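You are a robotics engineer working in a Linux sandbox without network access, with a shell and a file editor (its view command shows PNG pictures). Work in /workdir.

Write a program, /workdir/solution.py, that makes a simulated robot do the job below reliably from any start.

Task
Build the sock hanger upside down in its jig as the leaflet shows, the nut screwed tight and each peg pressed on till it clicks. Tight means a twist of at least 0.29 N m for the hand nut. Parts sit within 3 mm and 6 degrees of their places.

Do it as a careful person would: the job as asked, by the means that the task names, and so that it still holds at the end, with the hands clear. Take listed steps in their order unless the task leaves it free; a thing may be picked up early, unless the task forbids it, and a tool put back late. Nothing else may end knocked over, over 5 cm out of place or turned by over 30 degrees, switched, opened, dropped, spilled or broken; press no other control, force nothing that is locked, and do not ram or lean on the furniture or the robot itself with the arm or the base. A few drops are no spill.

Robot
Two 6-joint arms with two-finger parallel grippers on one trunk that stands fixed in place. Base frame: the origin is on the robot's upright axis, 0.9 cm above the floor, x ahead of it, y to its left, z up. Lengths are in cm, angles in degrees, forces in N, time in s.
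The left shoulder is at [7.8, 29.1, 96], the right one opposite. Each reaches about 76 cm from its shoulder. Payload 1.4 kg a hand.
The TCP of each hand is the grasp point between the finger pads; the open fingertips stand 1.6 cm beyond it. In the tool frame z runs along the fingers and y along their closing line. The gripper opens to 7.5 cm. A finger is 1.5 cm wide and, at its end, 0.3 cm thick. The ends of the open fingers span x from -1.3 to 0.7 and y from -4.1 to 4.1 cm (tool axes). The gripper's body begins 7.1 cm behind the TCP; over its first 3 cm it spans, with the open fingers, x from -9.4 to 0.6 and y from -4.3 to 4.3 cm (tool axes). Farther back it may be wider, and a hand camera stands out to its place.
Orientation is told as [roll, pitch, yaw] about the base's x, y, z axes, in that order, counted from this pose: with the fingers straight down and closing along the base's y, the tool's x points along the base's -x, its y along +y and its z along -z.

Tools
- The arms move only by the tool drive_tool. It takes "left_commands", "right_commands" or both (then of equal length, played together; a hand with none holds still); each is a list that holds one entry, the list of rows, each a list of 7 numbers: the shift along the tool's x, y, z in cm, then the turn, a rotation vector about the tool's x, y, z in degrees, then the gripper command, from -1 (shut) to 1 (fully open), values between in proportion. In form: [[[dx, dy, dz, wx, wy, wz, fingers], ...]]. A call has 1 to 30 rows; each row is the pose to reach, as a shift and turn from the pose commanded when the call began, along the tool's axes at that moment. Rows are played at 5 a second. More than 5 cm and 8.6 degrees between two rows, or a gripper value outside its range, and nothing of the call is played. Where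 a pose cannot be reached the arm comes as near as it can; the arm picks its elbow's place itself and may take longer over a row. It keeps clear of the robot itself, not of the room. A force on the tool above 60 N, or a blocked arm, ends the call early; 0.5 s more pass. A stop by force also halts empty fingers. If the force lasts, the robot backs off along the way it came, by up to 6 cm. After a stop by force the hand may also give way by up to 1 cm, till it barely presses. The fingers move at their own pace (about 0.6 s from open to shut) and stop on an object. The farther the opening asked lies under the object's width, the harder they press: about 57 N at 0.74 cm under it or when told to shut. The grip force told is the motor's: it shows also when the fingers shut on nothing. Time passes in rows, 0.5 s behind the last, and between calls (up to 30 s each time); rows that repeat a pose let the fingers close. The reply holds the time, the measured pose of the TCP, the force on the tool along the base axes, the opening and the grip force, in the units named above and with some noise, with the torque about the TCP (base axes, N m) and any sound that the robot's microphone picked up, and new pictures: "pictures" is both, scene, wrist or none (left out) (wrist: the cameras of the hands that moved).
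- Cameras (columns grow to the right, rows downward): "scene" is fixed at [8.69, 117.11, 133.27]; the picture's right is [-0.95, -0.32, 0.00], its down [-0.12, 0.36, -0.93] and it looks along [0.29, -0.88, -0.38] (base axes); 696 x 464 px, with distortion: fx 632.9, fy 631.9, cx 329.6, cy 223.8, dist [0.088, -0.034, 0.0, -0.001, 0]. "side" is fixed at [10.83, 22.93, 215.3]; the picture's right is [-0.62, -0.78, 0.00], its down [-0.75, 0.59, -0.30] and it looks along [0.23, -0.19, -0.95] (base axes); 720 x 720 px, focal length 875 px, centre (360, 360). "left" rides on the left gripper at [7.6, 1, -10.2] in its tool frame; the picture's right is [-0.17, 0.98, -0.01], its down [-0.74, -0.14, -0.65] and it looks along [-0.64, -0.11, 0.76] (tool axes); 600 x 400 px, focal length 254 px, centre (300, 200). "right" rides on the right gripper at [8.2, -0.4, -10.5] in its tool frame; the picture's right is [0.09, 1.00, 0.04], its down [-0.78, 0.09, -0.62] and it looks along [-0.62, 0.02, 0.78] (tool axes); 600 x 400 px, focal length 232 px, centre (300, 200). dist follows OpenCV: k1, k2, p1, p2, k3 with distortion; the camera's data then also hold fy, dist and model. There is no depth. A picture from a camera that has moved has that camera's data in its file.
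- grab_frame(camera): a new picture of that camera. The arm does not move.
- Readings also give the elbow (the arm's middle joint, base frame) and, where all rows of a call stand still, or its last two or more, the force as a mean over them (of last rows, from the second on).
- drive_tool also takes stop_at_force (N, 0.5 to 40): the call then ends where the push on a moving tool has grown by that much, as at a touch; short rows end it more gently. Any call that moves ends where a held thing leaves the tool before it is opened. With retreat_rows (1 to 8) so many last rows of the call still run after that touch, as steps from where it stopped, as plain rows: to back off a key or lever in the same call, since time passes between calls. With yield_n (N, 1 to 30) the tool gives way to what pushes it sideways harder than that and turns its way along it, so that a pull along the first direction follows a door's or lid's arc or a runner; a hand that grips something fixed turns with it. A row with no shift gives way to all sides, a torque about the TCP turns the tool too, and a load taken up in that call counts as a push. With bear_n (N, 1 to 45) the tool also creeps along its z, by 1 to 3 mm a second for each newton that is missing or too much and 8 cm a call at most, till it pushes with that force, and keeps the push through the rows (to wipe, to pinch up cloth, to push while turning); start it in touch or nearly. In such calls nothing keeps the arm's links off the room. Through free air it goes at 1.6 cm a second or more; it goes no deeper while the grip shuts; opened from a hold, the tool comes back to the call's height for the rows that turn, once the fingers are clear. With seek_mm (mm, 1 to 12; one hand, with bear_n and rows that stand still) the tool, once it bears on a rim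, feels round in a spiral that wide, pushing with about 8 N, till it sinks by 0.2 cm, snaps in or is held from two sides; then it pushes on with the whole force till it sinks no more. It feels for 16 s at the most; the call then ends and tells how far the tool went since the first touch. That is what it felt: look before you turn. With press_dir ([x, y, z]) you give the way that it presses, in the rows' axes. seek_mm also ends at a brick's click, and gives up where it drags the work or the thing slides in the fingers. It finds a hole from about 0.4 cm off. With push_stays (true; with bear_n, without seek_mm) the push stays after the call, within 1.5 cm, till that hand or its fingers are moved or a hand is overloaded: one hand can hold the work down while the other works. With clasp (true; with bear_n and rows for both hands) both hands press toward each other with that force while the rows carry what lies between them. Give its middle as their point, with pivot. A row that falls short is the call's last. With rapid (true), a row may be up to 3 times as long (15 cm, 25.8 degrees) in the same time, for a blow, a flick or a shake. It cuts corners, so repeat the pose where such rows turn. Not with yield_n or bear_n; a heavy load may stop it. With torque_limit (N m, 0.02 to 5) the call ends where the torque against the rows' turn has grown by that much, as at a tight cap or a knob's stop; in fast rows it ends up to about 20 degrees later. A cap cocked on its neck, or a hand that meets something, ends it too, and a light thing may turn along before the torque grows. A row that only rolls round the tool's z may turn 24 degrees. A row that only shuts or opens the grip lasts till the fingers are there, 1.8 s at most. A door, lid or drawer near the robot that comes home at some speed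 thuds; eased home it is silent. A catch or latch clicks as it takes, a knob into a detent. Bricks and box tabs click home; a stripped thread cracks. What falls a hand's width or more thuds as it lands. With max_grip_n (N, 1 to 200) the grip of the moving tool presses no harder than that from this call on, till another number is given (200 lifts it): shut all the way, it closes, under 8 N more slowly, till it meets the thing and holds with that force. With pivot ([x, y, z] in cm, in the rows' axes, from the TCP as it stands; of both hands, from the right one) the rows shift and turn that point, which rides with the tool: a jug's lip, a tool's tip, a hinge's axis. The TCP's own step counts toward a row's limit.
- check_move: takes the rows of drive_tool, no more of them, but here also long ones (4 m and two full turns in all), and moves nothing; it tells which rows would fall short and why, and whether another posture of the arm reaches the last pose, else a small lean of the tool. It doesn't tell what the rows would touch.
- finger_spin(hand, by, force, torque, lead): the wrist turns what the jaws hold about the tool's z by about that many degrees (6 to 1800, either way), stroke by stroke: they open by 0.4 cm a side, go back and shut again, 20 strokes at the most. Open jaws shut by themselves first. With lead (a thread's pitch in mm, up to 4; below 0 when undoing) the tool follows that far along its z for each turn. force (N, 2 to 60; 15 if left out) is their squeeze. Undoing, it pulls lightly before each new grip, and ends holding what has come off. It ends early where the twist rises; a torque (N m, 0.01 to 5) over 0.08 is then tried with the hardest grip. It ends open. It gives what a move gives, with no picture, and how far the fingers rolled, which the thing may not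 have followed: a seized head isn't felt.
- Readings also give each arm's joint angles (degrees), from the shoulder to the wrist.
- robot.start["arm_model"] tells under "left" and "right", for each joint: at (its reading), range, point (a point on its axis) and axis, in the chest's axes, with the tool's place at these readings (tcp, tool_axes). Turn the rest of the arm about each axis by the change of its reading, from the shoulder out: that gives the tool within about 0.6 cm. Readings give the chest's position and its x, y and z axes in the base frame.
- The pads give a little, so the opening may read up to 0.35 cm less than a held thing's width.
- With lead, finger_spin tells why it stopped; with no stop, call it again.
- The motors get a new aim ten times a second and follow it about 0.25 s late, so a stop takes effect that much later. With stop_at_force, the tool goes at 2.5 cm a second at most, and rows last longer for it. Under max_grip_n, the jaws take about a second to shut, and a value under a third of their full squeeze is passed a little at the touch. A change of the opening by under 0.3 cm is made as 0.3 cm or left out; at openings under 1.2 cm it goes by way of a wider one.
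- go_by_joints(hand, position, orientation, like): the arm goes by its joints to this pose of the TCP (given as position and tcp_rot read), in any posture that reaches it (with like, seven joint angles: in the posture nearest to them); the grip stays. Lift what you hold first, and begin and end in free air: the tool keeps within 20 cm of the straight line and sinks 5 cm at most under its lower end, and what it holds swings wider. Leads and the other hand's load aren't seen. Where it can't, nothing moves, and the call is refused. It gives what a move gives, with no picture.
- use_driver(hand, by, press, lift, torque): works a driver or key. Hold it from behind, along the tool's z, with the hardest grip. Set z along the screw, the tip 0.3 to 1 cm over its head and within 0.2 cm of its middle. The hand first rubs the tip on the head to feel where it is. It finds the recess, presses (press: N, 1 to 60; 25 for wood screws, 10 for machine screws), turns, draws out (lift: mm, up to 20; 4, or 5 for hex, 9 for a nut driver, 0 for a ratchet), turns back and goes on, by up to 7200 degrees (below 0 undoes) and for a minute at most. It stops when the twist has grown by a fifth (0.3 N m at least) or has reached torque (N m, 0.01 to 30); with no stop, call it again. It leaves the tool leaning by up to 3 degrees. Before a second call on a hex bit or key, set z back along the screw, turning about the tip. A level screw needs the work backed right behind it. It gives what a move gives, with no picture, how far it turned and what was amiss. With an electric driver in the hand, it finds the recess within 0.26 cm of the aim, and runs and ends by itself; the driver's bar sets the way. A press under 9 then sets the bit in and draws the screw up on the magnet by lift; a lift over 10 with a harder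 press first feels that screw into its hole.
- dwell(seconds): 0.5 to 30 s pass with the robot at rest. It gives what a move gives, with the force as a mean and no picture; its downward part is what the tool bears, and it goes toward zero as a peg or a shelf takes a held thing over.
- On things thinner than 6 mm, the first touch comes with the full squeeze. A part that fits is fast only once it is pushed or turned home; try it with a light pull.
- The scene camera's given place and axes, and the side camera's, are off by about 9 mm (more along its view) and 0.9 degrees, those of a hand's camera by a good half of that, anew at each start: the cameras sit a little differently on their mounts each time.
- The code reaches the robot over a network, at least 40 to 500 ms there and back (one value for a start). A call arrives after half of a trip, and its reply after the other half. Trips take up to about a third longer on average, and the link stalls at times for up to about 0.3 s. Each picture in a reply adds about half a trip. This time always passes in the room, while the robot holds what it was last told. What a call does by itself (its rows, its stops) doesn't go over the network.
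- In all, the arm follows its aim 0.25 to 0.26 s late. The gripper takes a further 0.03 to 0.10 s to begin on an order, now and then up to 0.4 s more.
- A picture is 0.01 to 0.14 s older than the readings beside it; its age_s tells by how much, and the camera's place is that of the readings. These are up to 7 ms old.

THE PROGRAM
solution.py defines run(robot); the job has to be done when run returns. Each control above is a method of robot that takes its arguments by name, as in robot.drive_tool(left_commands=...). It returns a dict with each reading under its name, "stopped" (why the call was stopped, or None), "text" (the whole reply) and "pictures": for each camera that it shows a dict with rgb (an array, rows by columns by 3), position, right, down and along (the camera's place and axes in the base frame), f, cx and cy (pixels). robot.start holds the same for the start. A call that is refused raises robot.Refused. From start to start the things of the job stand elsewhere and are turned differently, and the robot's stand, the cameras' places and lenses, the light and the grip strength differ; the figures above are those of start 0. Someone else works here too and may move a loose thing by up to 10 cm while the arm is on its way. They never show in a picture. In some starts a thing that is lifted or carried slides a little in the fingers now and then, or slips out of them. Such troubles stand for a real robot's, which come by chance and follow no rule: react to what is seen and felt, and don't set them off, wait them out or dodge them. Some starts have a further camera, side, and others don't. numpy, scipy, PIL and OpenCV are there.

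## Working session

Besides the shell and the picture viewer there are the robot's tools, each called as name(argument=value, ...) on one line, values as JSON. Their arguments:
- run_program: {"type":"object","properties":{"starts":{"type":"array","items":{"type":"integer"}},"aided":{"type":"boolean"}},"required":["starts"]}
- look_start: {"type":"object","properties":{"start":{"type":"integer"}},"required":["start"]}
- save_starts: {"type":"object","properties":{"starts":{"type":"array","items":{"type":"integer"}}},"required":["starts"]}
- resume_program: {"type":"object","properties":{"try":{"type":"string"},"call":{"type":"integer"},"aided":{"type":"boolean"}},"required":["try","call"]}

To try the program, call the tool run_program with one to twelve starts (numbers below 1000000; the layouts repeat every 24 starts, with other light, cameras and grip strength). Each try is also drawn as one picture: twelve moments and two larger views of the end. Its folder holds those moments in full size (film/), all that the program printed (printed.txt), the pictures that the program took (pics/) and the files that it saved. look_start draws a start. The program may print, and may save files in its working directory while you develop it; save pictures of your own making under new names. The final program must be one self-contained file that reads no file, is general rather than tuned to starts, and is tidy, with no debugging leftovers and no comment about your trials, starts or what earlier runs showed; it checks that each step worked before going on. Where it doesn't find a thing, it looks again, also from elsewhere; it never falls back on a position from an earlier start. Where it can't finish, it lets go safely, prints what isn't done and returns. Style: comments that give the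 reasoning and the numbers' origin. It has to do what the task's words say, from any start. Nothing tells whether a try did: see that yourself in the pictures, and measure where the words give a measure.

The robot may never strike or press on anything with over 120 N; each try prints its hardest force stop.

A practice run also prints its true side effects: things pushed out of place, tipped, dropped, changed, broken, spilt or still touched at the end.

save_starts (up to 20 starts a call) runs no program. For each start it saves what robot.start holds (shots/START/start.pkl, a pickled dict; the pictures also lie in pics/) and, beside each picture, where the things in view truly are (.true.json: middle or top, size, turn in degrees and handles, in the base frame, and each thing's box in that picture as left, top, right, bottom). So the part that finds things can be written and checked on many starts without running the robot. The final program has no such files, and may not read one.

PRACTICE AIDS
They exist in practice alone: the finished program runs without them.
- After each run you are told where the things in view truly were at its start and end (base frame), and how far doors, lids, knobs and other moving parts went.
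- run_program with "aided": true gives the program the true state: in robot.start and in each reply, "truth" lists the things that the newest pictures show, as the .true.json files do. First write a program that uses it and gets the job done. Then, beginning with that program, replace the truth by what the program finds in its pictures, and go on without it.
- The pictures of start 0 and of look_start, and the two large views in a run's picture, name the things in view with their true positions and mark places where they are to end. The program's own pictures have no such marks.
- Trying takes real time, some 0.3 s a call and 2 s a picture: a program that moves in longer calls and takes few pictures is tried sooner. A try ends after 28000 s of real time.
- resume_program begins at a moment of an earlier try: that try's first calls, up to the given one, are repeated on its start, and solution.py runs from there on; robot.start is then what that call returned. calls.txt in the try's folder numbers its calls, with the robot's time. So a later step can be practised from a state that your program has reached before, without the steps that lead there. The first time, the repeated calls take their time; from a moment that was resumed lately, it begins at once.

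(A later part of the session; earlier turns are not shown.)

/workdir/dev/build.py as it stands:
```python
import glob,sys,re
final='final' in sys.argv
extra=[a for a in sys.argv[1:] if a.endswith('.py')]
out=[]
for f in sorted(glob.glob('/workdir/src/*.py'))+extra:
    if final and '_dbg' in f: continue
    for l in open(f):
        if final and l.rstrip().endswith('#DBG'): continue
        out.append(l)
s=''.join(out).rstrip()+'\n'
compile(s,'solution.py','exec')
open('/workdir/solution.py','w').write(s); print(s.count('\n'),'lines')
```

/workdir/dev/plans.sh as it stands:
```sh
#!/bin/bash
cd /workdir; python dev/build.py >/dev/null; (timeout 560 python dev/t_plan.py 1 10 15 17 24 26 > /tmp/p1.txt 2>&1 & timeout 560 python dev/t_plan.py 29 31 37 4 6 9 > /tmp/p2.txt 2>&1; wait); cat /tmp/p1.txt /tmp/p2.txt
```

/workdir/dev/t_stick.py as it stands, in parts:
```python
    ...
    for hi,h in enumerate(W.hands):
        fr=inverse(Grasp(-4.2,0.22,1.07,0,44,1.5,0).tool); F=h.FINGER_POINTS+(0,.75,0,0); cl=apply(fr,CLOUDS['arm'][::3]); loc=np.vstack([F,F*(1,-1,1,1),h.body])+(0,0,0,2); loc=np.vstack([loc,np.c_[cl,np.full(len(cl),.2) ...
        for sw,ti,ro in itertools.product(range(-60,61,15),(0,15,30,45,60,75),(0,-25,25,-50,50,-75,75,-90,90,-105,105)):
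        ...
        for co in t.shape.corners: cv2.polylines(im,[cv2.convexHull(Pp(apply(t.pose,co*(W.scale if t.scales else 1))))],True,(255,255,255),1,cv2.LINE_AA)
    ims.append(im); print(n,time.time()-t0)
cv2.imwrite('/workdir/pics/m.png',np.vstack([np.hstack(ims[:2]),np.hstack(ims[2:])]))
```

```bash
cd /workdir && cat dev/t_plan.py && cat src/10_geom.py | sed -n 1,200p && ls shots | tr '\n' ' ' && timeout 500 python dev/t_stick.py
```

```text
import sys; ARGS=sys.argv[1:]; sys.argv=sys.argv[:1]
exec(open('/workdir/dev/t_find.py').read())
DBG['on']=False
def world(n):
    f=f'/tmp/w{n}.pkl'
    global Finder
    if os.path.exists(f): return restore(None,f)[0]
    FakeRobot.Refused=KeyError
    F=Finder; Finder=Job
    W,views=load(n); Finder=F
    W.find_fixtures(views)
    for h,p in views: W.recall(h,p); W.scan(h,p)
    W.mark_ground()
    T=[t for t in AT[n] if t['name'] in ('hanger arm','swivel peg','hand nut','clamp disc')]
    for p in W.loose():
        if min(norm(np.array(t['centre'])-apply(p.pose,Z*MIDS[p.kind]*W.scale)) for t in T)>2: W.estimator.forget(p)
    for t in T:
        if min(norm(np.array(t['centre'])-apply(p.pose,Z*MIDS[p.kind]*W.scale)) for p in W.loose())>2:
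            kind=[k for k,v in NAMES.items() if v==t['name']][0]
            m=[m for m,(k,c) in KIT.items() if k==kind and len(W.loose(m))<c]
            if m:
                fr,sl=W.resting(kind,np.array(t['centre']),t['yaw']); p=Thing(kind,SHAPES[kind],m[0],fr); p.trust=2; W.estimator.put(p,sl)
    W.mark_ground()
    for h in W.hands: del h.grip
    DBG['on']=True; os.chdir('/tmp'); checkpoint(W,f[:-4]); DBG['on']=False
    return W
def plan_view(W,n):
    im=np.full((520,1000,3),255,np.uint8); C=dict(teal=(128,128,0),orange=(0,128,255),dark=(0,0,0),yellow=(0,200,200),blue=(255,0,0),red=(0,0,255),wood=(60,110,160),white=(150,150,150))
    P=lambda q:np.int32(np.stack([500-q[...,1]*7,600-q[...,0]*7],-1))
    for t in W.things+[W.shelf]:
        for c in t.shape.corners: cv2.polylines(im,[cv2.convexHull(P(apply(t.pose,c*(W.scale if t.scales else 1))))],True,C[t.material],1,cv2.LINE_AA)
    cv2.putText(im,str(n),(10,30),0,1,(0,0,0)); cv2.imwrite(f'/tmp/plan{n}.png',im)
def goto(W,h,links,gap):
    o=W.other(h)
    if links is not h.park and not o.parked: goto(W,o,o.park,3)
    W.route(h,links,gap); W.estimator.arm_moved(h.model,h.model.joints_for(links))
def dry(W,n):
    out=[]; t0=time.process_time()
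    W.gather=lambda *a:None
    def carry(leg):
        h,p=leg.hand,leg.part
        out.append('%s%s:%s%d%s/%.0f'%(p.material[0],'' if leg.seat else '~',h.side[0].upper(),leg.grasp.label[3],('s%d,%d'%leg.skew if any(leg.skew) and p.kind in('arm','peg') else '')+'x'*(not leg.grasp.along),leg.cost))
        tool=bearing(p)@leg.grasp.askew(p.kind,*leg.skew)[0]
        try:
            goto(W,h,h.model.links_for(nudged(tool,Z*3.5)),3)
        except Setback: out.append('NOWAY1')
        p.frame=inverse(bearing(p)@leg.grasp.tool)@p.pose; p.holder=h.model; h.held=p
        try:
            goto(W,h,h.model.links_for(nudged(leg.end,Z*3.3)),1.5)
        except Setback:
            out.append('NOWAY2')
            if globals().get('STOP'): raise ValueError(h,leg)
        p.frame=leg.end@p.frame; p.holder=h.held=None
        if leg.seat: leg.seat.part=p; leg.seat.fast=True; p.mounted=True
    def rake(p,seats):
        st=W.planner.stroke_for(p,seats)
        if not st: out.append('NORAKE %s%s'%(p.material,W.middle(p)[:2].round())); return False
        h,tool,shift=st
        out.append('RAKE %s %s %s by %s q%s'%(p.material,h.side[0],(apply(tool,Z*1.58)-W.middle(p)).round(1),shift[:2].round(),h.model.links_for(tool).round().astype(int)))
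        try: goto(W,h,h.model.links_for(nudged(tool,Z*3.5)),0)
        except Setback: out.append('NOWAY3')
        p.frame=nudged(p.frame,shift*0.7); return True
    W.carry=carry; W.rake=rake; m=None
    try:
        for _ in range(10):
            if W.make_ready(): break
        out.append('|')
        for m in KIT:
            seats=W.seats[m]=W.seats_for(m,W.seats)
            del seats[len(W.loose(m)):]
            for _ in range(14):
                if W.fill(m): break
            if m=='dark':
                h,g,y=max(W.grips_on(seats[0],0.4,1.3,2.62),key=lambda g:len(g[2])-8*g[1].cost); out.append('[%s%d %d]'%(h.side[0],g.label[3],len(y)*7))
    except Setback as e: 
        out.append('\n   FAIL %s'%e)
        plan_view(W,n)
    print(n,W.hub.position[:2].round(),'%.0fs'%(time.process_time()-t0),' '.join(out),flush=True)
for n in map(int,ARGS): dry(world(n),n)
import collections
import contextlib
import functools
import itertools
import math

import cv2
import numpy as np
from scipy import ndimage
from scipy.spatial.transform import Rotation

cv2.setNumThreads(1)

# ---------------------------------------------------------------------------
# Geometry. Lengths are in cm and angles in degrees; poses are 4 x 4 matrices.
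# ---------------------------------------------------------------------------

X, Y, Z = np.eye(3)
RAD = math.pi / 180
DOWN = np.diag([-1.0, 1.0, -1.0])  # the tool's axes with the fingers straight down


def turn(vector):
    """The rotation matrix of a rotation vector."""
    return cv2.Rodrigues(np.asarray(vector, float) * RAD)[0]


def turn_of(matrix):
    """The rotation vector of a rotation matrix."""
    return Rotation.from_matrix(matrix).as_rotvec(degrees=True)


def pose(position=(0, 0, 0), axes=np.eye(3)):
    out = np.eye(4)
    out[:3, :3], out[:3, 3] = axes, position
    return out


def inverse(frame):
    return pose(-frame[:3, :3].T @ frame[:3, 3], frame[:3, :3].T)


def apply(frame, points):
    return np.asarray(points, float) @ frame[:3, :3].T + frame[:3, 3]


def nudged(frame, shift, spin=(0, 0, 0)):
    """A pose shifted, and turned about its own origin, along the outer axes."""
    return pose(frame[:3, 3] + shift, turn(spin) @ frame[:3, :3])


def norm(vector):
    return np.linalg.norm(vector, axis=-1)


def unit(vector):
    return vector / (norm(vector)[..., None] + 1e-12)


def cross_matrix(v):
    return np.array([[0, -v[2], v[1]], [v[2], 0, -v[0]], [-v[1], v[0], 0]])


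def heading(vector):
    return math.atan2(vector[1], vector[0]) / RAD


def angle_between(a, b):
    return math.acos(np.clip(unit(a) @ unit(b), -1, 1)) / RAD


def swing(a, b):
    """The smallest rotation vector that lays direction a on direction b."""
    return unit(np.cross(a, b)) * angle_between(a, b)


def ramp(value, zero, one):
    return np.clip((value - zero) / (one - zero), 0, 1)


# ---------------------------------------------------------------------------
# The arms' kinematics. The link lengths are those of robot.start["arm_model"].
# Joints are counted alike for both arms: all zero with the upper arm upright
# and the forearm and the fingers pointing ahead.
# ---------------------------------------------------------------------------

MOUNT = {"left": np.array([6.0, 30.0, 96.0]), "right": np.array([6.0, -30.0, 96.0])}
SHOULDER, UPPER_ARM, FOREARM, WRIST = 2.0, 26.4, np.array([24.5, 0.0, 6.0]), 7.4
MAX_SPAN = 51.2  # from the shoulder to the wrist's first joint
WRIST_TO_TCP = np.array([4.4, 0.0, 16.63])
TOOL_AT_ZERO = np.array([[0, 0, 1.0], [0, 1, 0], [-1, 0, 0]])
JOINT_MIN = np.array([-140.0, -88, -64, -88, -88, -118])  # the elbow's is 12 degrees short of straight
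JOINT_MAX = np.array([140.0, 118, 85, 88, 88, 118])


def chain(side, joints):
    """The TCP's pose, and a point on and the direction of each joint's axis."""
    yaw = turn(Z * joints[0])
    shoulder = MOUNT[side] + yaw[:, 0] * SHOULDER
    link = yaw @ turn(Y * joints[1])
    elbow = shoulder + link[:, 2] * UPPER_ARM
    link = link @ turn(Y * joints[2])
    cuff = elbow + link @ FOREARM
    pitch = link @ turn(Y * joints[3])
    wrist = cuff + pitch[:, 0] * WRIST
    link = pitch @ turn(Z * joints[4])
    tool = link @ turn(X * joints[5]) @ TOOL_AT_ZERO
    points = np.array([MOUNT[side], shoulder, elbow, cuff, wrist, wrist])
    axes = np.array([Z, yaw[:, 1], yaw[:, 1], yaw[:, 1], pitch[:, 2], link[:, 0]])
    return pose(wrist + tool @ WRIST_TO_TCP, tool), points, axes


def jacobian(side, joints, point):
    """Shift of a point that rides with the tool, and the tool's turn, per degree of each joint."""
    _, points, axes = chain(side, joints)
    return np.vstack([np.cross(axes, point - points).T * RAD, axes.T])


def solve_joints(side, tools):
    """Closed-form inverse kinematics, elbow up, for one pose or many. Out of reach, it falls short."""
    axes = tools[..., :3, :3]
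    x, y, z = np.moveaxis(tools[..., :3, 3] - axes @ WRIST_TO_TCP - MOUNT[side], -1, 0)
    yaw = np.arctan2(y, x)
    first, second, third = np.moveaxis(axes @ TOOL_AT_ZERO.T, (-2, -1), (0, 1))
    ahead, aside = np.cos(yaw) * first + np.sin(yaw) * second, np.cos(yaw) * second - np.sin(yaw) * first
    pitch = np.arctan2(-third[0], ahead[0])
    out, up = np.hypot(x, y) - SHOULDER - WRIST * np.cos(pitch), z + WRIST * np.sin(pitch)
    upper, fore, span = UPPER_ARM, norm(FOREARM), np.minimum(np.hypot(out, up), MAX_SPAN)
    shoulder = np.arctan2(out, up) - np.arccos(np.clip((upper**2 + span**2 - fore**2) / (2 * upper * span), -1, 1))
    elbow = np.arcsin(np.clip((upper**2 + fore**2 - span**2) / (2 * upper * fore), -1, 1)) + math.asin(FOREARM[2] / fore)
    return np.stack([yaw, shoulder, elbow, pitch - shoulder - elbow,
                     np.arcsin(np.clip(aside[0], -1, 1)), np.arctan2(-aside[2], aside[1])], -1) / RAD


def joint_room(joints):
    """How far the nearest joint is from its end; a nearly straight elbow, which steers badly, counts less."""
    return np.minimum((joints - JOINT_MIN - (0, 0, 8, 0, 0, 0)) * (1, 1, 0.5, 1, 1, 1), JOINT_MAX - joints).min(-1)


def tool_axes(yaw, tilt):
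    """Fingers closing level, leaning out by tilt (camera side down) toward the heading yaw."""
    return turn(Z * yaw) @ turn(-Y * tilt) @ DOWN


0 1 10 11 12 13 14 15 16 17 18 19 2 24 25 26 27 28 29 3 30 31 32 33 34 35 36 37 38 39 4 40 41 42 43 5 6 7 8 9 31 7.090829849243164
10 7.191441535949707
24 6.732187747955322
6 7.185532569885254
```

View /workdir/pics/m.png

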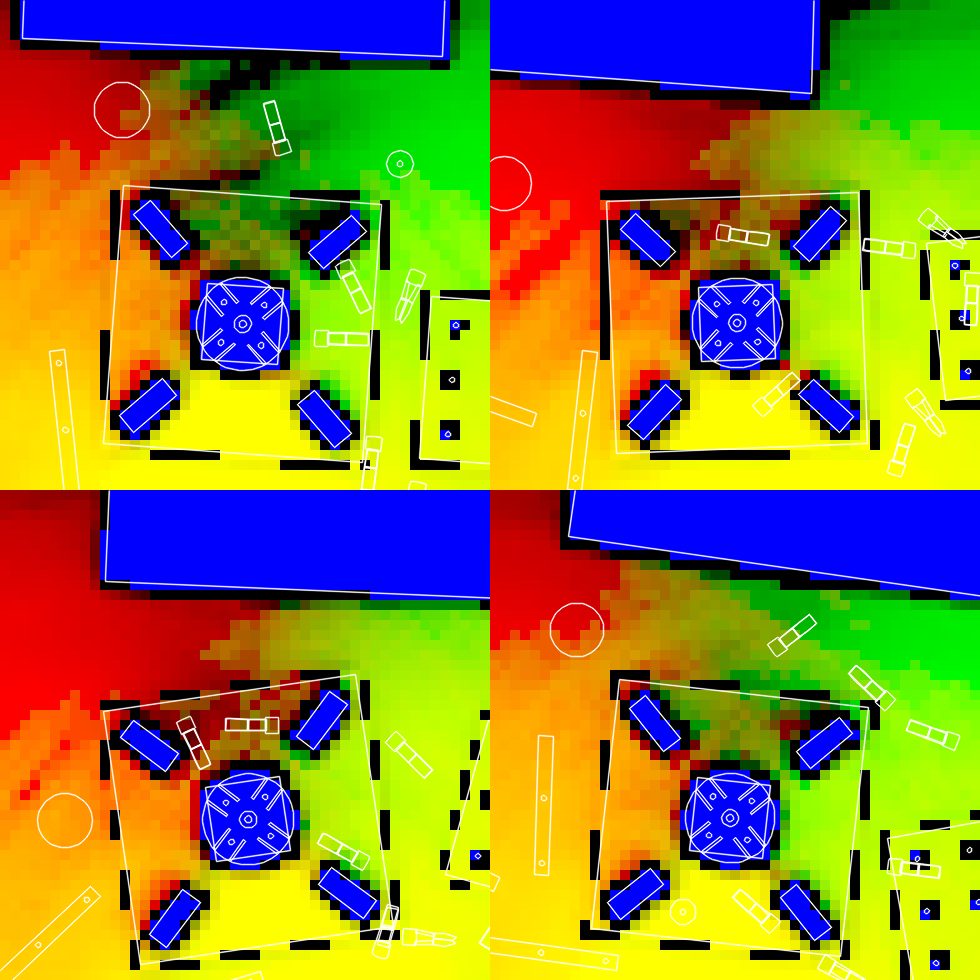

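```bash
cd /workdir && sed 's/Grasp(-4.2,0.22,1.07,0,44,1.5,0)/Grasp(-4.2,0.22,1.07,180,-32,1.5,0)/; s/^    ims.append(im); print(n,time.time()-t0)/    ims.append(im); print(n,W.hub.position,[(W.middle(p)[:2].round(), round(min(norm((W.middle(p)-m)[:2]) for m in MOUNT.values()))) for p in W.loose() if p.position[0]>W.hub.position[0]+5])/' dev/t_stick.py > /tmp/t_stick2.py && timeout 500 python /tmp/t_stick2.py
```

```text
31 [52.11 -0.76 82.73] [(array([57., 31.]), 51), (array([ 56., -12.]), 53), (array([ 68., -17.]), 64), (array([ 55., -17.]), 50), (array([74., 11.]), 70), (array([72., -4.]), 71)]
10 [51.2   5.78 81.65] [(array([65., 29.]), 59), (array([59., -9.]), 57), (array([ 61., -15.]), 57), (array([ 64., -30.]), 58), (array([60.,  5.]), 59)]
24 [50.56  6.67 81.31] [(array([58., 12.]), 55), (array([57., -9.]), 55), (array([ 65., -28.]), 59), (array([60.,  6.]), 59)]
6 [50.69 -1.52 81.81] [(array([61., 34.]), 55), (array([ 59., -22.]), 54), (array([ 64., -16.]), 60), (array([70., 14.]), 66), (array([69., -8.]), 67)]
```

View /workdir/pics/m.png

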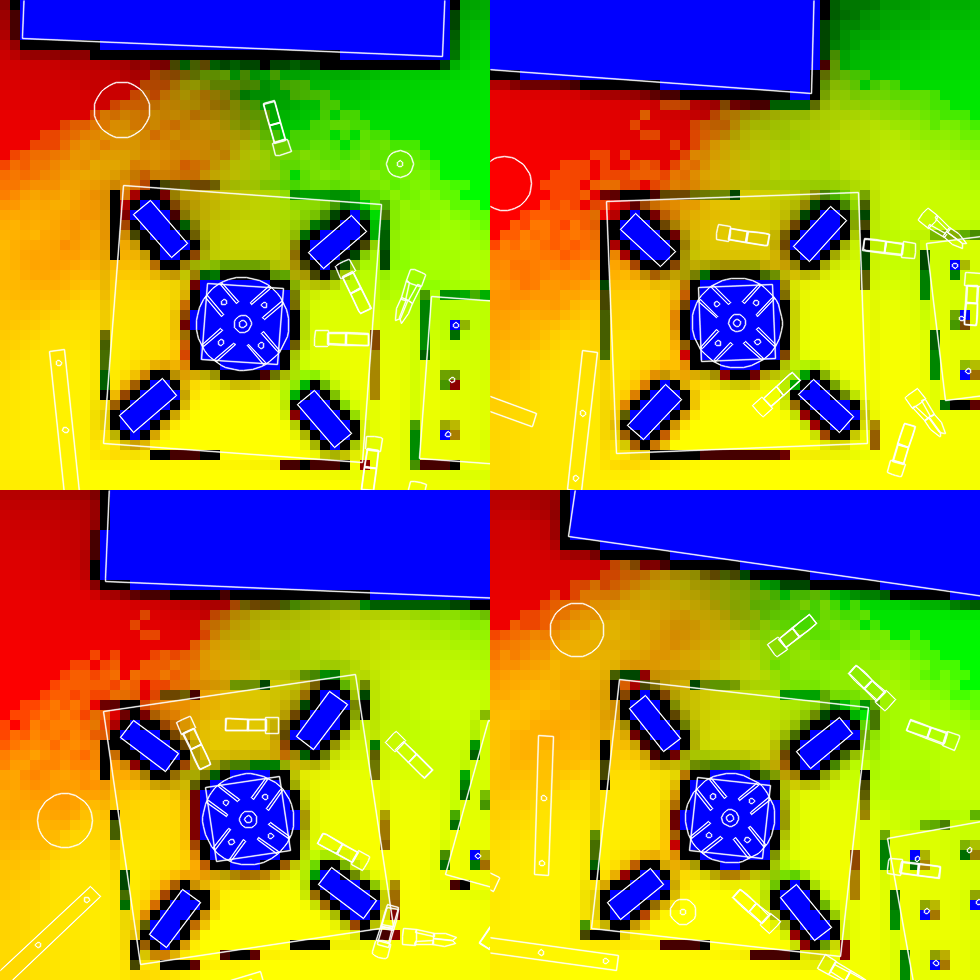

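```bash
cd /workdir && grep -H "RAKE" runs/*/dbg.txt | grep -v 028_start12 | cut -c1-230 | head -40; ls runs | tr '\n' ' '; sed -n 1,60p src/35_estimator.py
```

```text
runs/022_start31/dbg.txt:RAKE orange [74.1  10.39 74.76] cost 42.4 left tip [ 0.37 -1.21  0.62] shift [-3.5   6.06  0.  ] [-12.  85. -55.  10.  -3. -98.]
runs/022_start31/dbg.txt:RAKE orange [72.85 10.   75.43] cost 38.7 left tip [-0.43  0.18  0.75] shift [-3.5   6.06  0.  ] [-12.  75. -36.   1.  -3. -97.]
runs/022_start31/dbg.txt:  RAKED TRUE-est [-0.41  1.63 -0.21] tilt 0/0 yaw 7.0/0 foot [74.8, 75.6] yaw before 0.37218262364231663
runs/022_start31/dbg.txt:RAKE orange [72.66 10.61 74.83] cost 37.5 left tip [-0.4   0.17  0.68] shift [-3.5   6.06  0.  ] [-11.  78. -46.  13.  -3. -97.]
runs/022_start31/dbg.txt:  RAKED TRUE-est [-3.67  6.28  0.35] tilt 0/0 yaw 7.0/-0 foot [74.8, 75.6] yaw before -0.09287677344981125
runs/022_start31/dbg.txt:RAKE yellow [72.07 -4.89 75.13] cost 51.0 right tip [0.65 0.19 0.85] shift [-3.46  2.    0.  ] [ 25.  81. -52.  11.  -3. -67.]
runs/022_start31/dbg.txt:  RAKED TRUE-est [-1.76  1.76  0.41] tilt 93/94 yaw 124.0/-177 foot [74.5, 76.5] yaw before 16.03476966156375
runs/022_start31/dbg.txt:RAKE yellow [71.01 -3.57 75.1 ] cost 48.8 right tip [-0.19  1.01  0.85] shift [ 3.5  -6.06  0.  ] [ 27.  77. -43.   7.  -3. -67.]
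runs/022_start31/dbg.txt:  RAKED TRUE-est [-1.7   2.22  0.39] tilt 93/94 yaw -153.0/124 foot [74.6, 76.5] yaw before 33.59996652981857
runs/022_start37/dbg.txt:RAKE blue [ 74.91 -20.71  75.44] cost 34.2 right tip [2.16 0.46 1.14] shift [-6.  0.  0.] [  6.  75. -31. -13.  24. -83.]
runs/022_start37/dbg.txt:RAKE blue [ 75.7  -21.65  74.95] cost 35.0 right tip [ 1.91 -0.62  0.57] shift [-6.93  4.    0.  ] [  4.  78. -42.   0.  22. -85.]
runs/022_start37/dbg.txt:  RAKED  yaw before 171.33096390788495
runs/022_start37/dbg.txt:RAKE blue [ 74.79 -20.14  75.29] cost 34.7 right tip [ 2.06 -0.67  1.29] shift [-6.06  3.5   0.  ] [ 12.  75. -32. -16.  -4. -67.]
runs/022_start37/dbg.txt:  RAKED TRUE-est [-0.05  1.2  -0.08] tilt 93/93 yaw 157.0/-27 foot [74.2, 76.2] yaw before 160.6113145499298
runs/022_start37/dbg.txt:RAKE blue [ 74.26 -18.61  75.29] cost 34.9 right tip [ 1.89 -0.62  1.27] shift [-6.06  3.5   0.  ] [  7.  74. -34.  -2.  22. -85.]
runs/022_start37/dbg.txt:  RAKED TRUE-est [ 1.13  1.61 -0.08] tilt 93/93 yaw 171.0/-27 foot [74.2, 76.2] yaw before 156.3247231989149
runs/022_start37/dbg.txt:RAKE blue [ 74.82 -16.72  75.28] cost 35.5 right tip [ 1.88 -0.62  0.9 ] shift [-6.93  4.    0.  ] [  8.  77. -40.   0.  22. -85.]
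runs/022_start37/dbg.txt:  RAKED TRUE-est [-3.96  2.77 -0.12] tilt 93/93 yaw 157.0/-22 foot [74.2, 76.2] yaw before 170.93035333193382
runs/023_start10/dbg.txt:RAKE yellow [58.69  5.07 75.85] cost 61.0 left tip [ 0.41 -0.82  0.85] shift [0. 4. 0.] [-21.  68. -42.  40. -26.  44.]
runs/023_start10/dbg.txt:  RAKED TRUE-est [0.12 0.12 0.29] tilt 93/92 yaw -71.0/101 foot [75.3, 77.1] yaw before -87.81756149446863
runs/023_start10/dbg.txt:RAKE yellow [58.48  5.44 75.97] cost 54.5 left tip [ 0.67 -0.75  0.79] shift [-3.5   6.06  0.  ] [-20.  67. -41.  40. -26.  44.]
runs/023_start10/dbg.txt:  RAKED TRUE-est [-1.81  2.54  0.22] tilt 93/91 yaw -72.0/-22 foot [75.3, 77.1] yaw before -70.38001495976413
runs/023_start24/dbg.txt:RAKE yellow [58.8  11.94 75.15] cost 57.7 left tip [0.65 0.02 0.97] shift [-1.5 -2.6  0. ] [-19.  66. -40.  46. -10.  53.]
runs/023_start24/dbg.txt:  RAKED TRUE-est [ 0.3  -0.13 -0.34] tilt 93/98 yaw -152.0/-12 foot [73.9, 75.8] yaw before -148.6392784259922
runs/023_start24/dbg.txt:RAKE yellow [58.8  11.74 74.87] cost 54.0 left tip [1.35 0.63 1.17] shift [6.06 3.5  0.  ] [-23.  60. -22.  23.  19.  -5.]
runs/023_start24/dbg.txt:  RAKED TRUE-est [ 1.32 -1.48 -0.06] tilt 93/92 yaw 28.0/-6 foot [73.9, 75.8] yaw before -152.13918727538723
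runs/023_start24/dbg.txt:RAKE yellow [59.92 10.28 74.86] cost 49.9 left tip [1.35 0.36 1.18] shift [6.06 3.5  0.  ] [-21.  58. -17.  15.   1.  23.]
runs/023_start24/dbg.txt:  RAKED TRUE-est [-0.91  1.26 -0.05] tilt 93/93 yaw 74.0/-8 foot [73.9, 75.8] yaw before -151.92380654027798
runs/023_start24/dbg.txt:RAKE blue [59.87  6.22 74.84] cost 50.4 left tip [0.99 0.68 0.9 ] shift [3.5  6.06 0.  ] [-19.  65. -32.  27. -19.  29.]
runs/023_start24/dbg.txt:  RAKED TRUE-est [ 0.16 -0.34 -0.05] tilt 93/94 yaw 93.0/-87 foot [73.9, 75.8] yaw before 87.37103802030477
runs/023_start31/dbg.txt:RAKE orange [74.12 10.15 74.93] cost 63.6 left tip [-0.8  -0.19  0.69] shift [-6.06  3.5   0.  ] [-12.  79. -43.   4.  -3. -98.]
runs/023_start31/dbg.txt:  RAKED TRUE-est [-5.78  3.44  0.13] tilt 0/1 yaw 14.0/1 foot [74.8, 75.6] yaw before 1.3415860760205085
runs/023_start31/dbg.txt:RAKE orange [68.45 12.71 75.06] cost 43.2 left tip [ 0.39 -1.14  0.66] shift [-3.5   6.06  0.  ] [-11.  72. -40.  23.  -2. -97.]
runs/023_start31/dbg.txt:  RAKED TRUE-est [-4.21  5.47 -0.02] tilt 0/1 yaw 15.0/0 foot [74.8, 75.6] yaw before 0.055039914983793285
runs/023_start31/dbg.txt:RAKE yellow [72.68 -4.73 75.51] cost 62.8 right tip [ 2.08 -3.12  0.02] shift [-4.25  7.36  0.  ] [ 19.  82. -52.  11.  11. -84.]
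runs/023_start31/dbg.txt:  RAKED TRUE-est [-0.67  1.8  -0.02] tilt 93/92 yaw -52.0/179 foot [74.6, 76.5] yaw before -25.86799278145997
runs/023_start31/dbg.txt:RAKE yellow [72.57 -3.17 75.52] cost 65.2 right tip [ 0.26 -0.04  1.07] shift [-3.5   6.06  0.  ] [ 18.  82. -53.  11.  27. -70.]
runs/023_start31/dbg.txt:  RAKED TRUE-est [-3.16  4.94  0.01] tilt 93/93 yaw -54.0/126 foot [74.6, 76.5] yaw before -52.968140549284605
runs/023_start31/dbg.txt:RAKE yellow [69.9   1.48 75.46] cost 61.6 right tip [0.42 0.64 1.14] shift [-2.6 -1.5  0. ] [ 23.  81. -52.  10.  28. -70.]
runs/023_start31/dbg.txt:  RAKED TRUE-est [-2.88 -0.66  0.03] tilt 93/93 yaw -57.0/123 foot [74.6, 76.5] yaw before -54.67475775177859
002_start0 003_start0 003_start3 004_start0 005_start0 007_start3 007_start5 008_start0 008_start1 008_start2 008_start4 008_start6 009_start1 010_start3 010_start5 011_start3 011_start5 012_start3 012_start5 013_start3 013_start5 014_start3 014_start5 015_start1 015_start10 015_start15 015_start17 015_start24 015_start26 015_start29 015_start31 015_start37 015_start4 015_start6 015_start9 016_start3 016_start5 017_start3 017_start5 018_start5 019_start5 020_start5 021_start3 022_start31 022_start37 023_start10 023_start24 023_start31 023_start37 024_start1 024_start2 025_start1 025_start3 026_start1 027_start1 027_start12 028_start1 028_start12 028_start2 028_start4 029_start4 030_start2 # ---------------------------------------------------------------------------
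# The estimator: one Kalman filter over the errors of both arms and their
# cameras, the kit's size, and the pose of every thing. Each picture improves
# all of them, so the arms calibrate themselves while they work.
# ---------------------------------------------------------------------------

class ArmModel:
    """Where an arm's tool and camera truly are, given its motors' readings."""

    MOUNT, CAMERA, JOINTS, STRAY = slice(0, 6), slice(6, 12), slice(12, 34), slice(28, 34)
    # Standard deviations, after the robot's description and a calibration of its arms.
    DEVIATIONS = np.array([0.4, 0.4, 0.4, 0.6, 0.6, 0.3,  # the mount's shift and tilt
                           0.5, 0.5, 0.5, 0.45, 0.45, 0.45,  # the camera's shift and turn on its bracket
                           0.7, 0.7, 0.7, 2.8, 2.8, 2.8,  # the joints' zeros
                           0.3, 0.3, 0.4, 0.3,  # the sag of shoulder, elbow and two wrist joints
                           0.07, 0.04, 0.04, 0.07, 0.07, 0.07,  # the gears' play, apart from its usual size
                           0.11, 0.07, 0.07, 0.14, 0.15, 0.13])  # what strays anew with each move
    USUAL_PLAY = np.array([0.15, 0.03, 0.03, 0.06, 0.12, 0.08])

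    def __init__(self, side, camera_on_tool, slot):
        self.side, self.bracket, self.slot = side, camera_on_tool, slot
        self.errors = np.concatenate([np.zeros(22), self.USUAL_PLAY, np.zeros(6)])
        self.joints = np.zeros(6)
        self.lag = np.zeros(6)  # at which end of its play each gear stands, -1 to 1
        self.refresh()

    @staticmethod
    def terms(joints, lag, stray=np.ones(6)):
        """How the joints' errors add to their angles. Links sag by how far they stand out from the upright."""
        _, shoulder, elbow, pitch, swivel, _ = joints * RAD
        hand = shoulder + elbow + pitch
        sag = np.diag([0, math.sin(shoulder), math.cos(shoulder + elbow), math.tanh(2.5 * math.cos(hand)),
                       math.tanh(3 * math.sin(hand) * math.sin(swivel)), 0])
        return np.hstack([np.eye(6), sag[:, 1:5], -np.diag(lag), np.diag(stray)])

    def refresh(self):
        shift, spin = self.errors[self.MOUNT].reshape(2, 3)
        self.mount = nudged(pose(MOUNT[self.side]), shift, spin) @ pose(-MOUNT[self.side])
        self.links = self.joints + self.terms(self.joints, self.lag) @ self.errors[self.JOINTS]
        self.pose = self.mount @ chain(self.side, self.links)[0]
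        self.camera_on_tool = nudged(self.bracket, *self.errors[self.CAMERA].reshape(2, 3))
        self.camera = self.pose @ self.camera_on_tool

    def links_for(self, tools):
        """The true joint angles that put the tool at a pose."""
        return solve_joints(self.side, inverse(self.mount) @ tools)

    def joints_for(self, links):
        """The motor angles that take the joints from where they are to these true angles."""
        step = links - self.links
        lag = np.where(np.abs(step) > 0.05, np.sign(step), self.lag)
        return links - self.terms(links, lag, np.exp(-np.abs(step) / 3)) @ self.errors[self.JOINTS]


def doubt(shift, spin, axes=np.eye(3)):
    """The covariance of a pose, from standard deviations along and about some axes."""
    root = np.kron(np.eye(2), axes) * np.concatenate([shift * np.ones(3), spin * np.ones(3)])
    return root @ root.T
```

```bash
cd /workdir && dev/plans.sh | cut -c1-700
```

```text
1 [50. -9.] 6s | t~:L20x/19 t:R44/2 t~:L12/12 t:R34/2 t~:L34/13 t:R34/3 t:L44/3 o:L44/1 d:R24/1 [r24 161] y:R44/1 y:R-12/4 y:R34/1 y:R34s10,0/4 b:R-12/1 b:R-24/2 b:R44/1 b:R-12s20,0/4 r:R-24s-30,0/6
10 [51.  6.] 38s y~:L44/11 RAKE yellow l [1.  0.8 1. ] by [4. 6.] q[-22  61 -28  23 -10  14] y~:L24s20,15/22 b~:R44/13 | t:L44/2 t:L34/2 t:L34/2 t:L0/2 o:L44/2 d:R44/1 [l42 154] y:L-12/1 y:L-24/2 y:R44/2 y:R44/3 b:L44s10,0/3 b:R-24/2 b:R34/6 b~:R44s20,0/14 b:L-12/1 r:R0/2
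15 [ 46. -36.] 16s | t:R12/1 t~:R34/11 t:R-12/2 t~:R44x/15 t:R34/2 RAKE teal r [2.  1.7 0.1] by [-7. -4.] q[ 23  83 -41 -12  13 -82] t~:R44x/15 t:R44/2 o:R44/3 d:R12/1 [r0 238] y:R-24/1 y:R-12/1 y~:R34/10 y:R-24/1 y:R12/3 b:R-32/2 b:R-12/1 b:R-12s-10,0/4 b~:R12/10 b:R34/2 r~:R-32/13 r:R-12/3
17 [43. -3.] 14s | t:L24/1 t:L0/1 t:L12/2 t:L12/2 o:L24/2 d:R34/3 [r12 224] y:R-12/1 y:R44/2 y:R-24/3 y:L-12s-20,15/10 b:R-12/1 b:L34s-20,0/6 b~:R34/8 b:L-12/1 b~:R-24/10 b:R-12/1 r:R0/5
24 [51.  7.] 53s RAKE yellow l [-0.1 -0.2  0.6] by [ 3. -2.] q[-21  58 -23  36  -4  62] y~:L34x/16 b~:L34s50,15/31 | t:L34/1 t:L34/2 t:L0/2 t:L24/2 o:L24/2 d:L34/1 [l42 168] y:R-24s-10,0/3 y:L34/2 y:R44/2 y:L12s30,0/9 b:R-24s40,0/10 b:L34s-10,0/4 b:R44s-10,0/3 b~:R48s10,15/20 b:L-24/1 r:R-24/2
26 [41.  3.] 28s b~:L34s-10,0/14 b~:R24/11 | t:L24/4 t:L0/1 t:L12/2 t~:R44/15 t:L12/2 o:L12/2 d:L44/3 [l0 238] y:R34/1 y~:L34/9 y:L-12/1 y:R12s-20,0/8 y:R-12s10,15/11 b:L44/2 b:R-12/7 b~:R48/10 b:L-24/1 b~:R24/10 b:L-32/2 r:L-24s20,0/5
29 [39. -7.] 19s y~:L44x/17 b~:R24/10 | t:L34/1 t:L24/2 t:L24s20,0/8 t~:L-32s-20,0/15 t:L12/2 o:R24/4 d:R44/2 [r0 238] y:R-12/1 y:L44/1 y:R12s-30,0/8 y~:R-24/9 y:L44/1 b:L-24/2 b:R12s-10,0/4 b:R24s-10,0/3 b~:R24/7 b:L-32/1 r:R-12s-20,0/4
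31 [52. -1.] 29s RAKE orange l [-1.2  0.1  0.8] by [-6.  3.] q[ -7  79 -41   3 -45 107] RAKE orange l [ 2.5 -3.4  0. ] by [-4.  7.] q[ -8  80 -45   1 -19 -61] RAKE yellow r [-1.1  2.5  0.2] by [ 4. -7.] q[ 24  74 -33  -4  12 -58] RAKE yellow r [0.3 1.1 0.8] by [-3. -5.] q[ 13  80 -47   7   3  98] y~:R48s10,0/20 | t:R44/2 t:L44/2 t:L24/2 t~:L0/12 t:R24/2 o:L44/2 d:R44/2 [r42 126] y:L-12/1 y:R34/1 y:R44/2 y~:R44/10 y:L-12/1 b:R-12/4 b:R12/4 b:L44/3 b:R34s10,0/3 r:L34s-10,0/4
37 [47.  1.] 31s RAKE blue r [1.2 2.6 0. ] by [-4. -7.] q[ 10  81 -43  -4  11 -82] RAKE red l [-0.3 -1.1  1.1] by [4. 6.] q[-24  70 -30   6  -3 -98] RAKE red l [ 1.4 -2.8 -0. ] by [-4.  7.] q[ -24   78  -42   12   10 -112] r~:L48s-20,-15/19 | t:L34/1 t:L0/1 t:L-24/3 t:R-32/3 o:L34/2 d:R34/1 [l34 154] y:R-12/1 y:L-12s20,0/4 y:R44/2 y~:R-12/10 y:R-12/1 b:R-24s10,0/2 b:L44/1 b:R-32/3 b:R44/6 r:L-12/1
4 [40.  1.] 15s y~:R12/15 | t:L0/1 t:L24/1 t:L12/2 t:L24/2 o:L34/2 d:R0/1 [l0 238] y:R-24/1 y:R44/1 y:R-24/2 y:R12s-10,0/8 b:R-12/3 b:R44/2 b:R-12/2 b:R-24/4 r:L44s-10,0/5
6 [51. -2.] 33s y~:R44/12 RAKE red r [0.3 2.7 0.2] by [-0. -8.] q[ 17  75 -44  14  26 -49] r~:R44x/20 | t~:L20x/17 t:R44/3 t:L44/2 t:L24/2 t~:L24/14 t:R44/2 o:L44/3 d:R34/1 [r42 147] y:R-24/2 y:R0/7 y~:R44/10 y:L-12/1 y~:L44x/12 y:L-12/1 b:L-12/2 b:R44/2 b:R44/6 b~:R34/10 b:L-12/1 r:R-24/3
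9 [49. 12.] 9s b~:L34s10,0/15 | t:L12/1 t:L24/1 t:L12/2 t:L12/1 o:L34/2 d:R34/3 [l12 231] y:R-24/2 y:R-12/1 y~:R34/11 y:L-24/1 y~:R44x/19 y:R44/2 b:L-12/1 b:R-12/1 b:L34/2 b~:R48s-20,0/14 b:L-12/1 r:R-12s30,0/7
```

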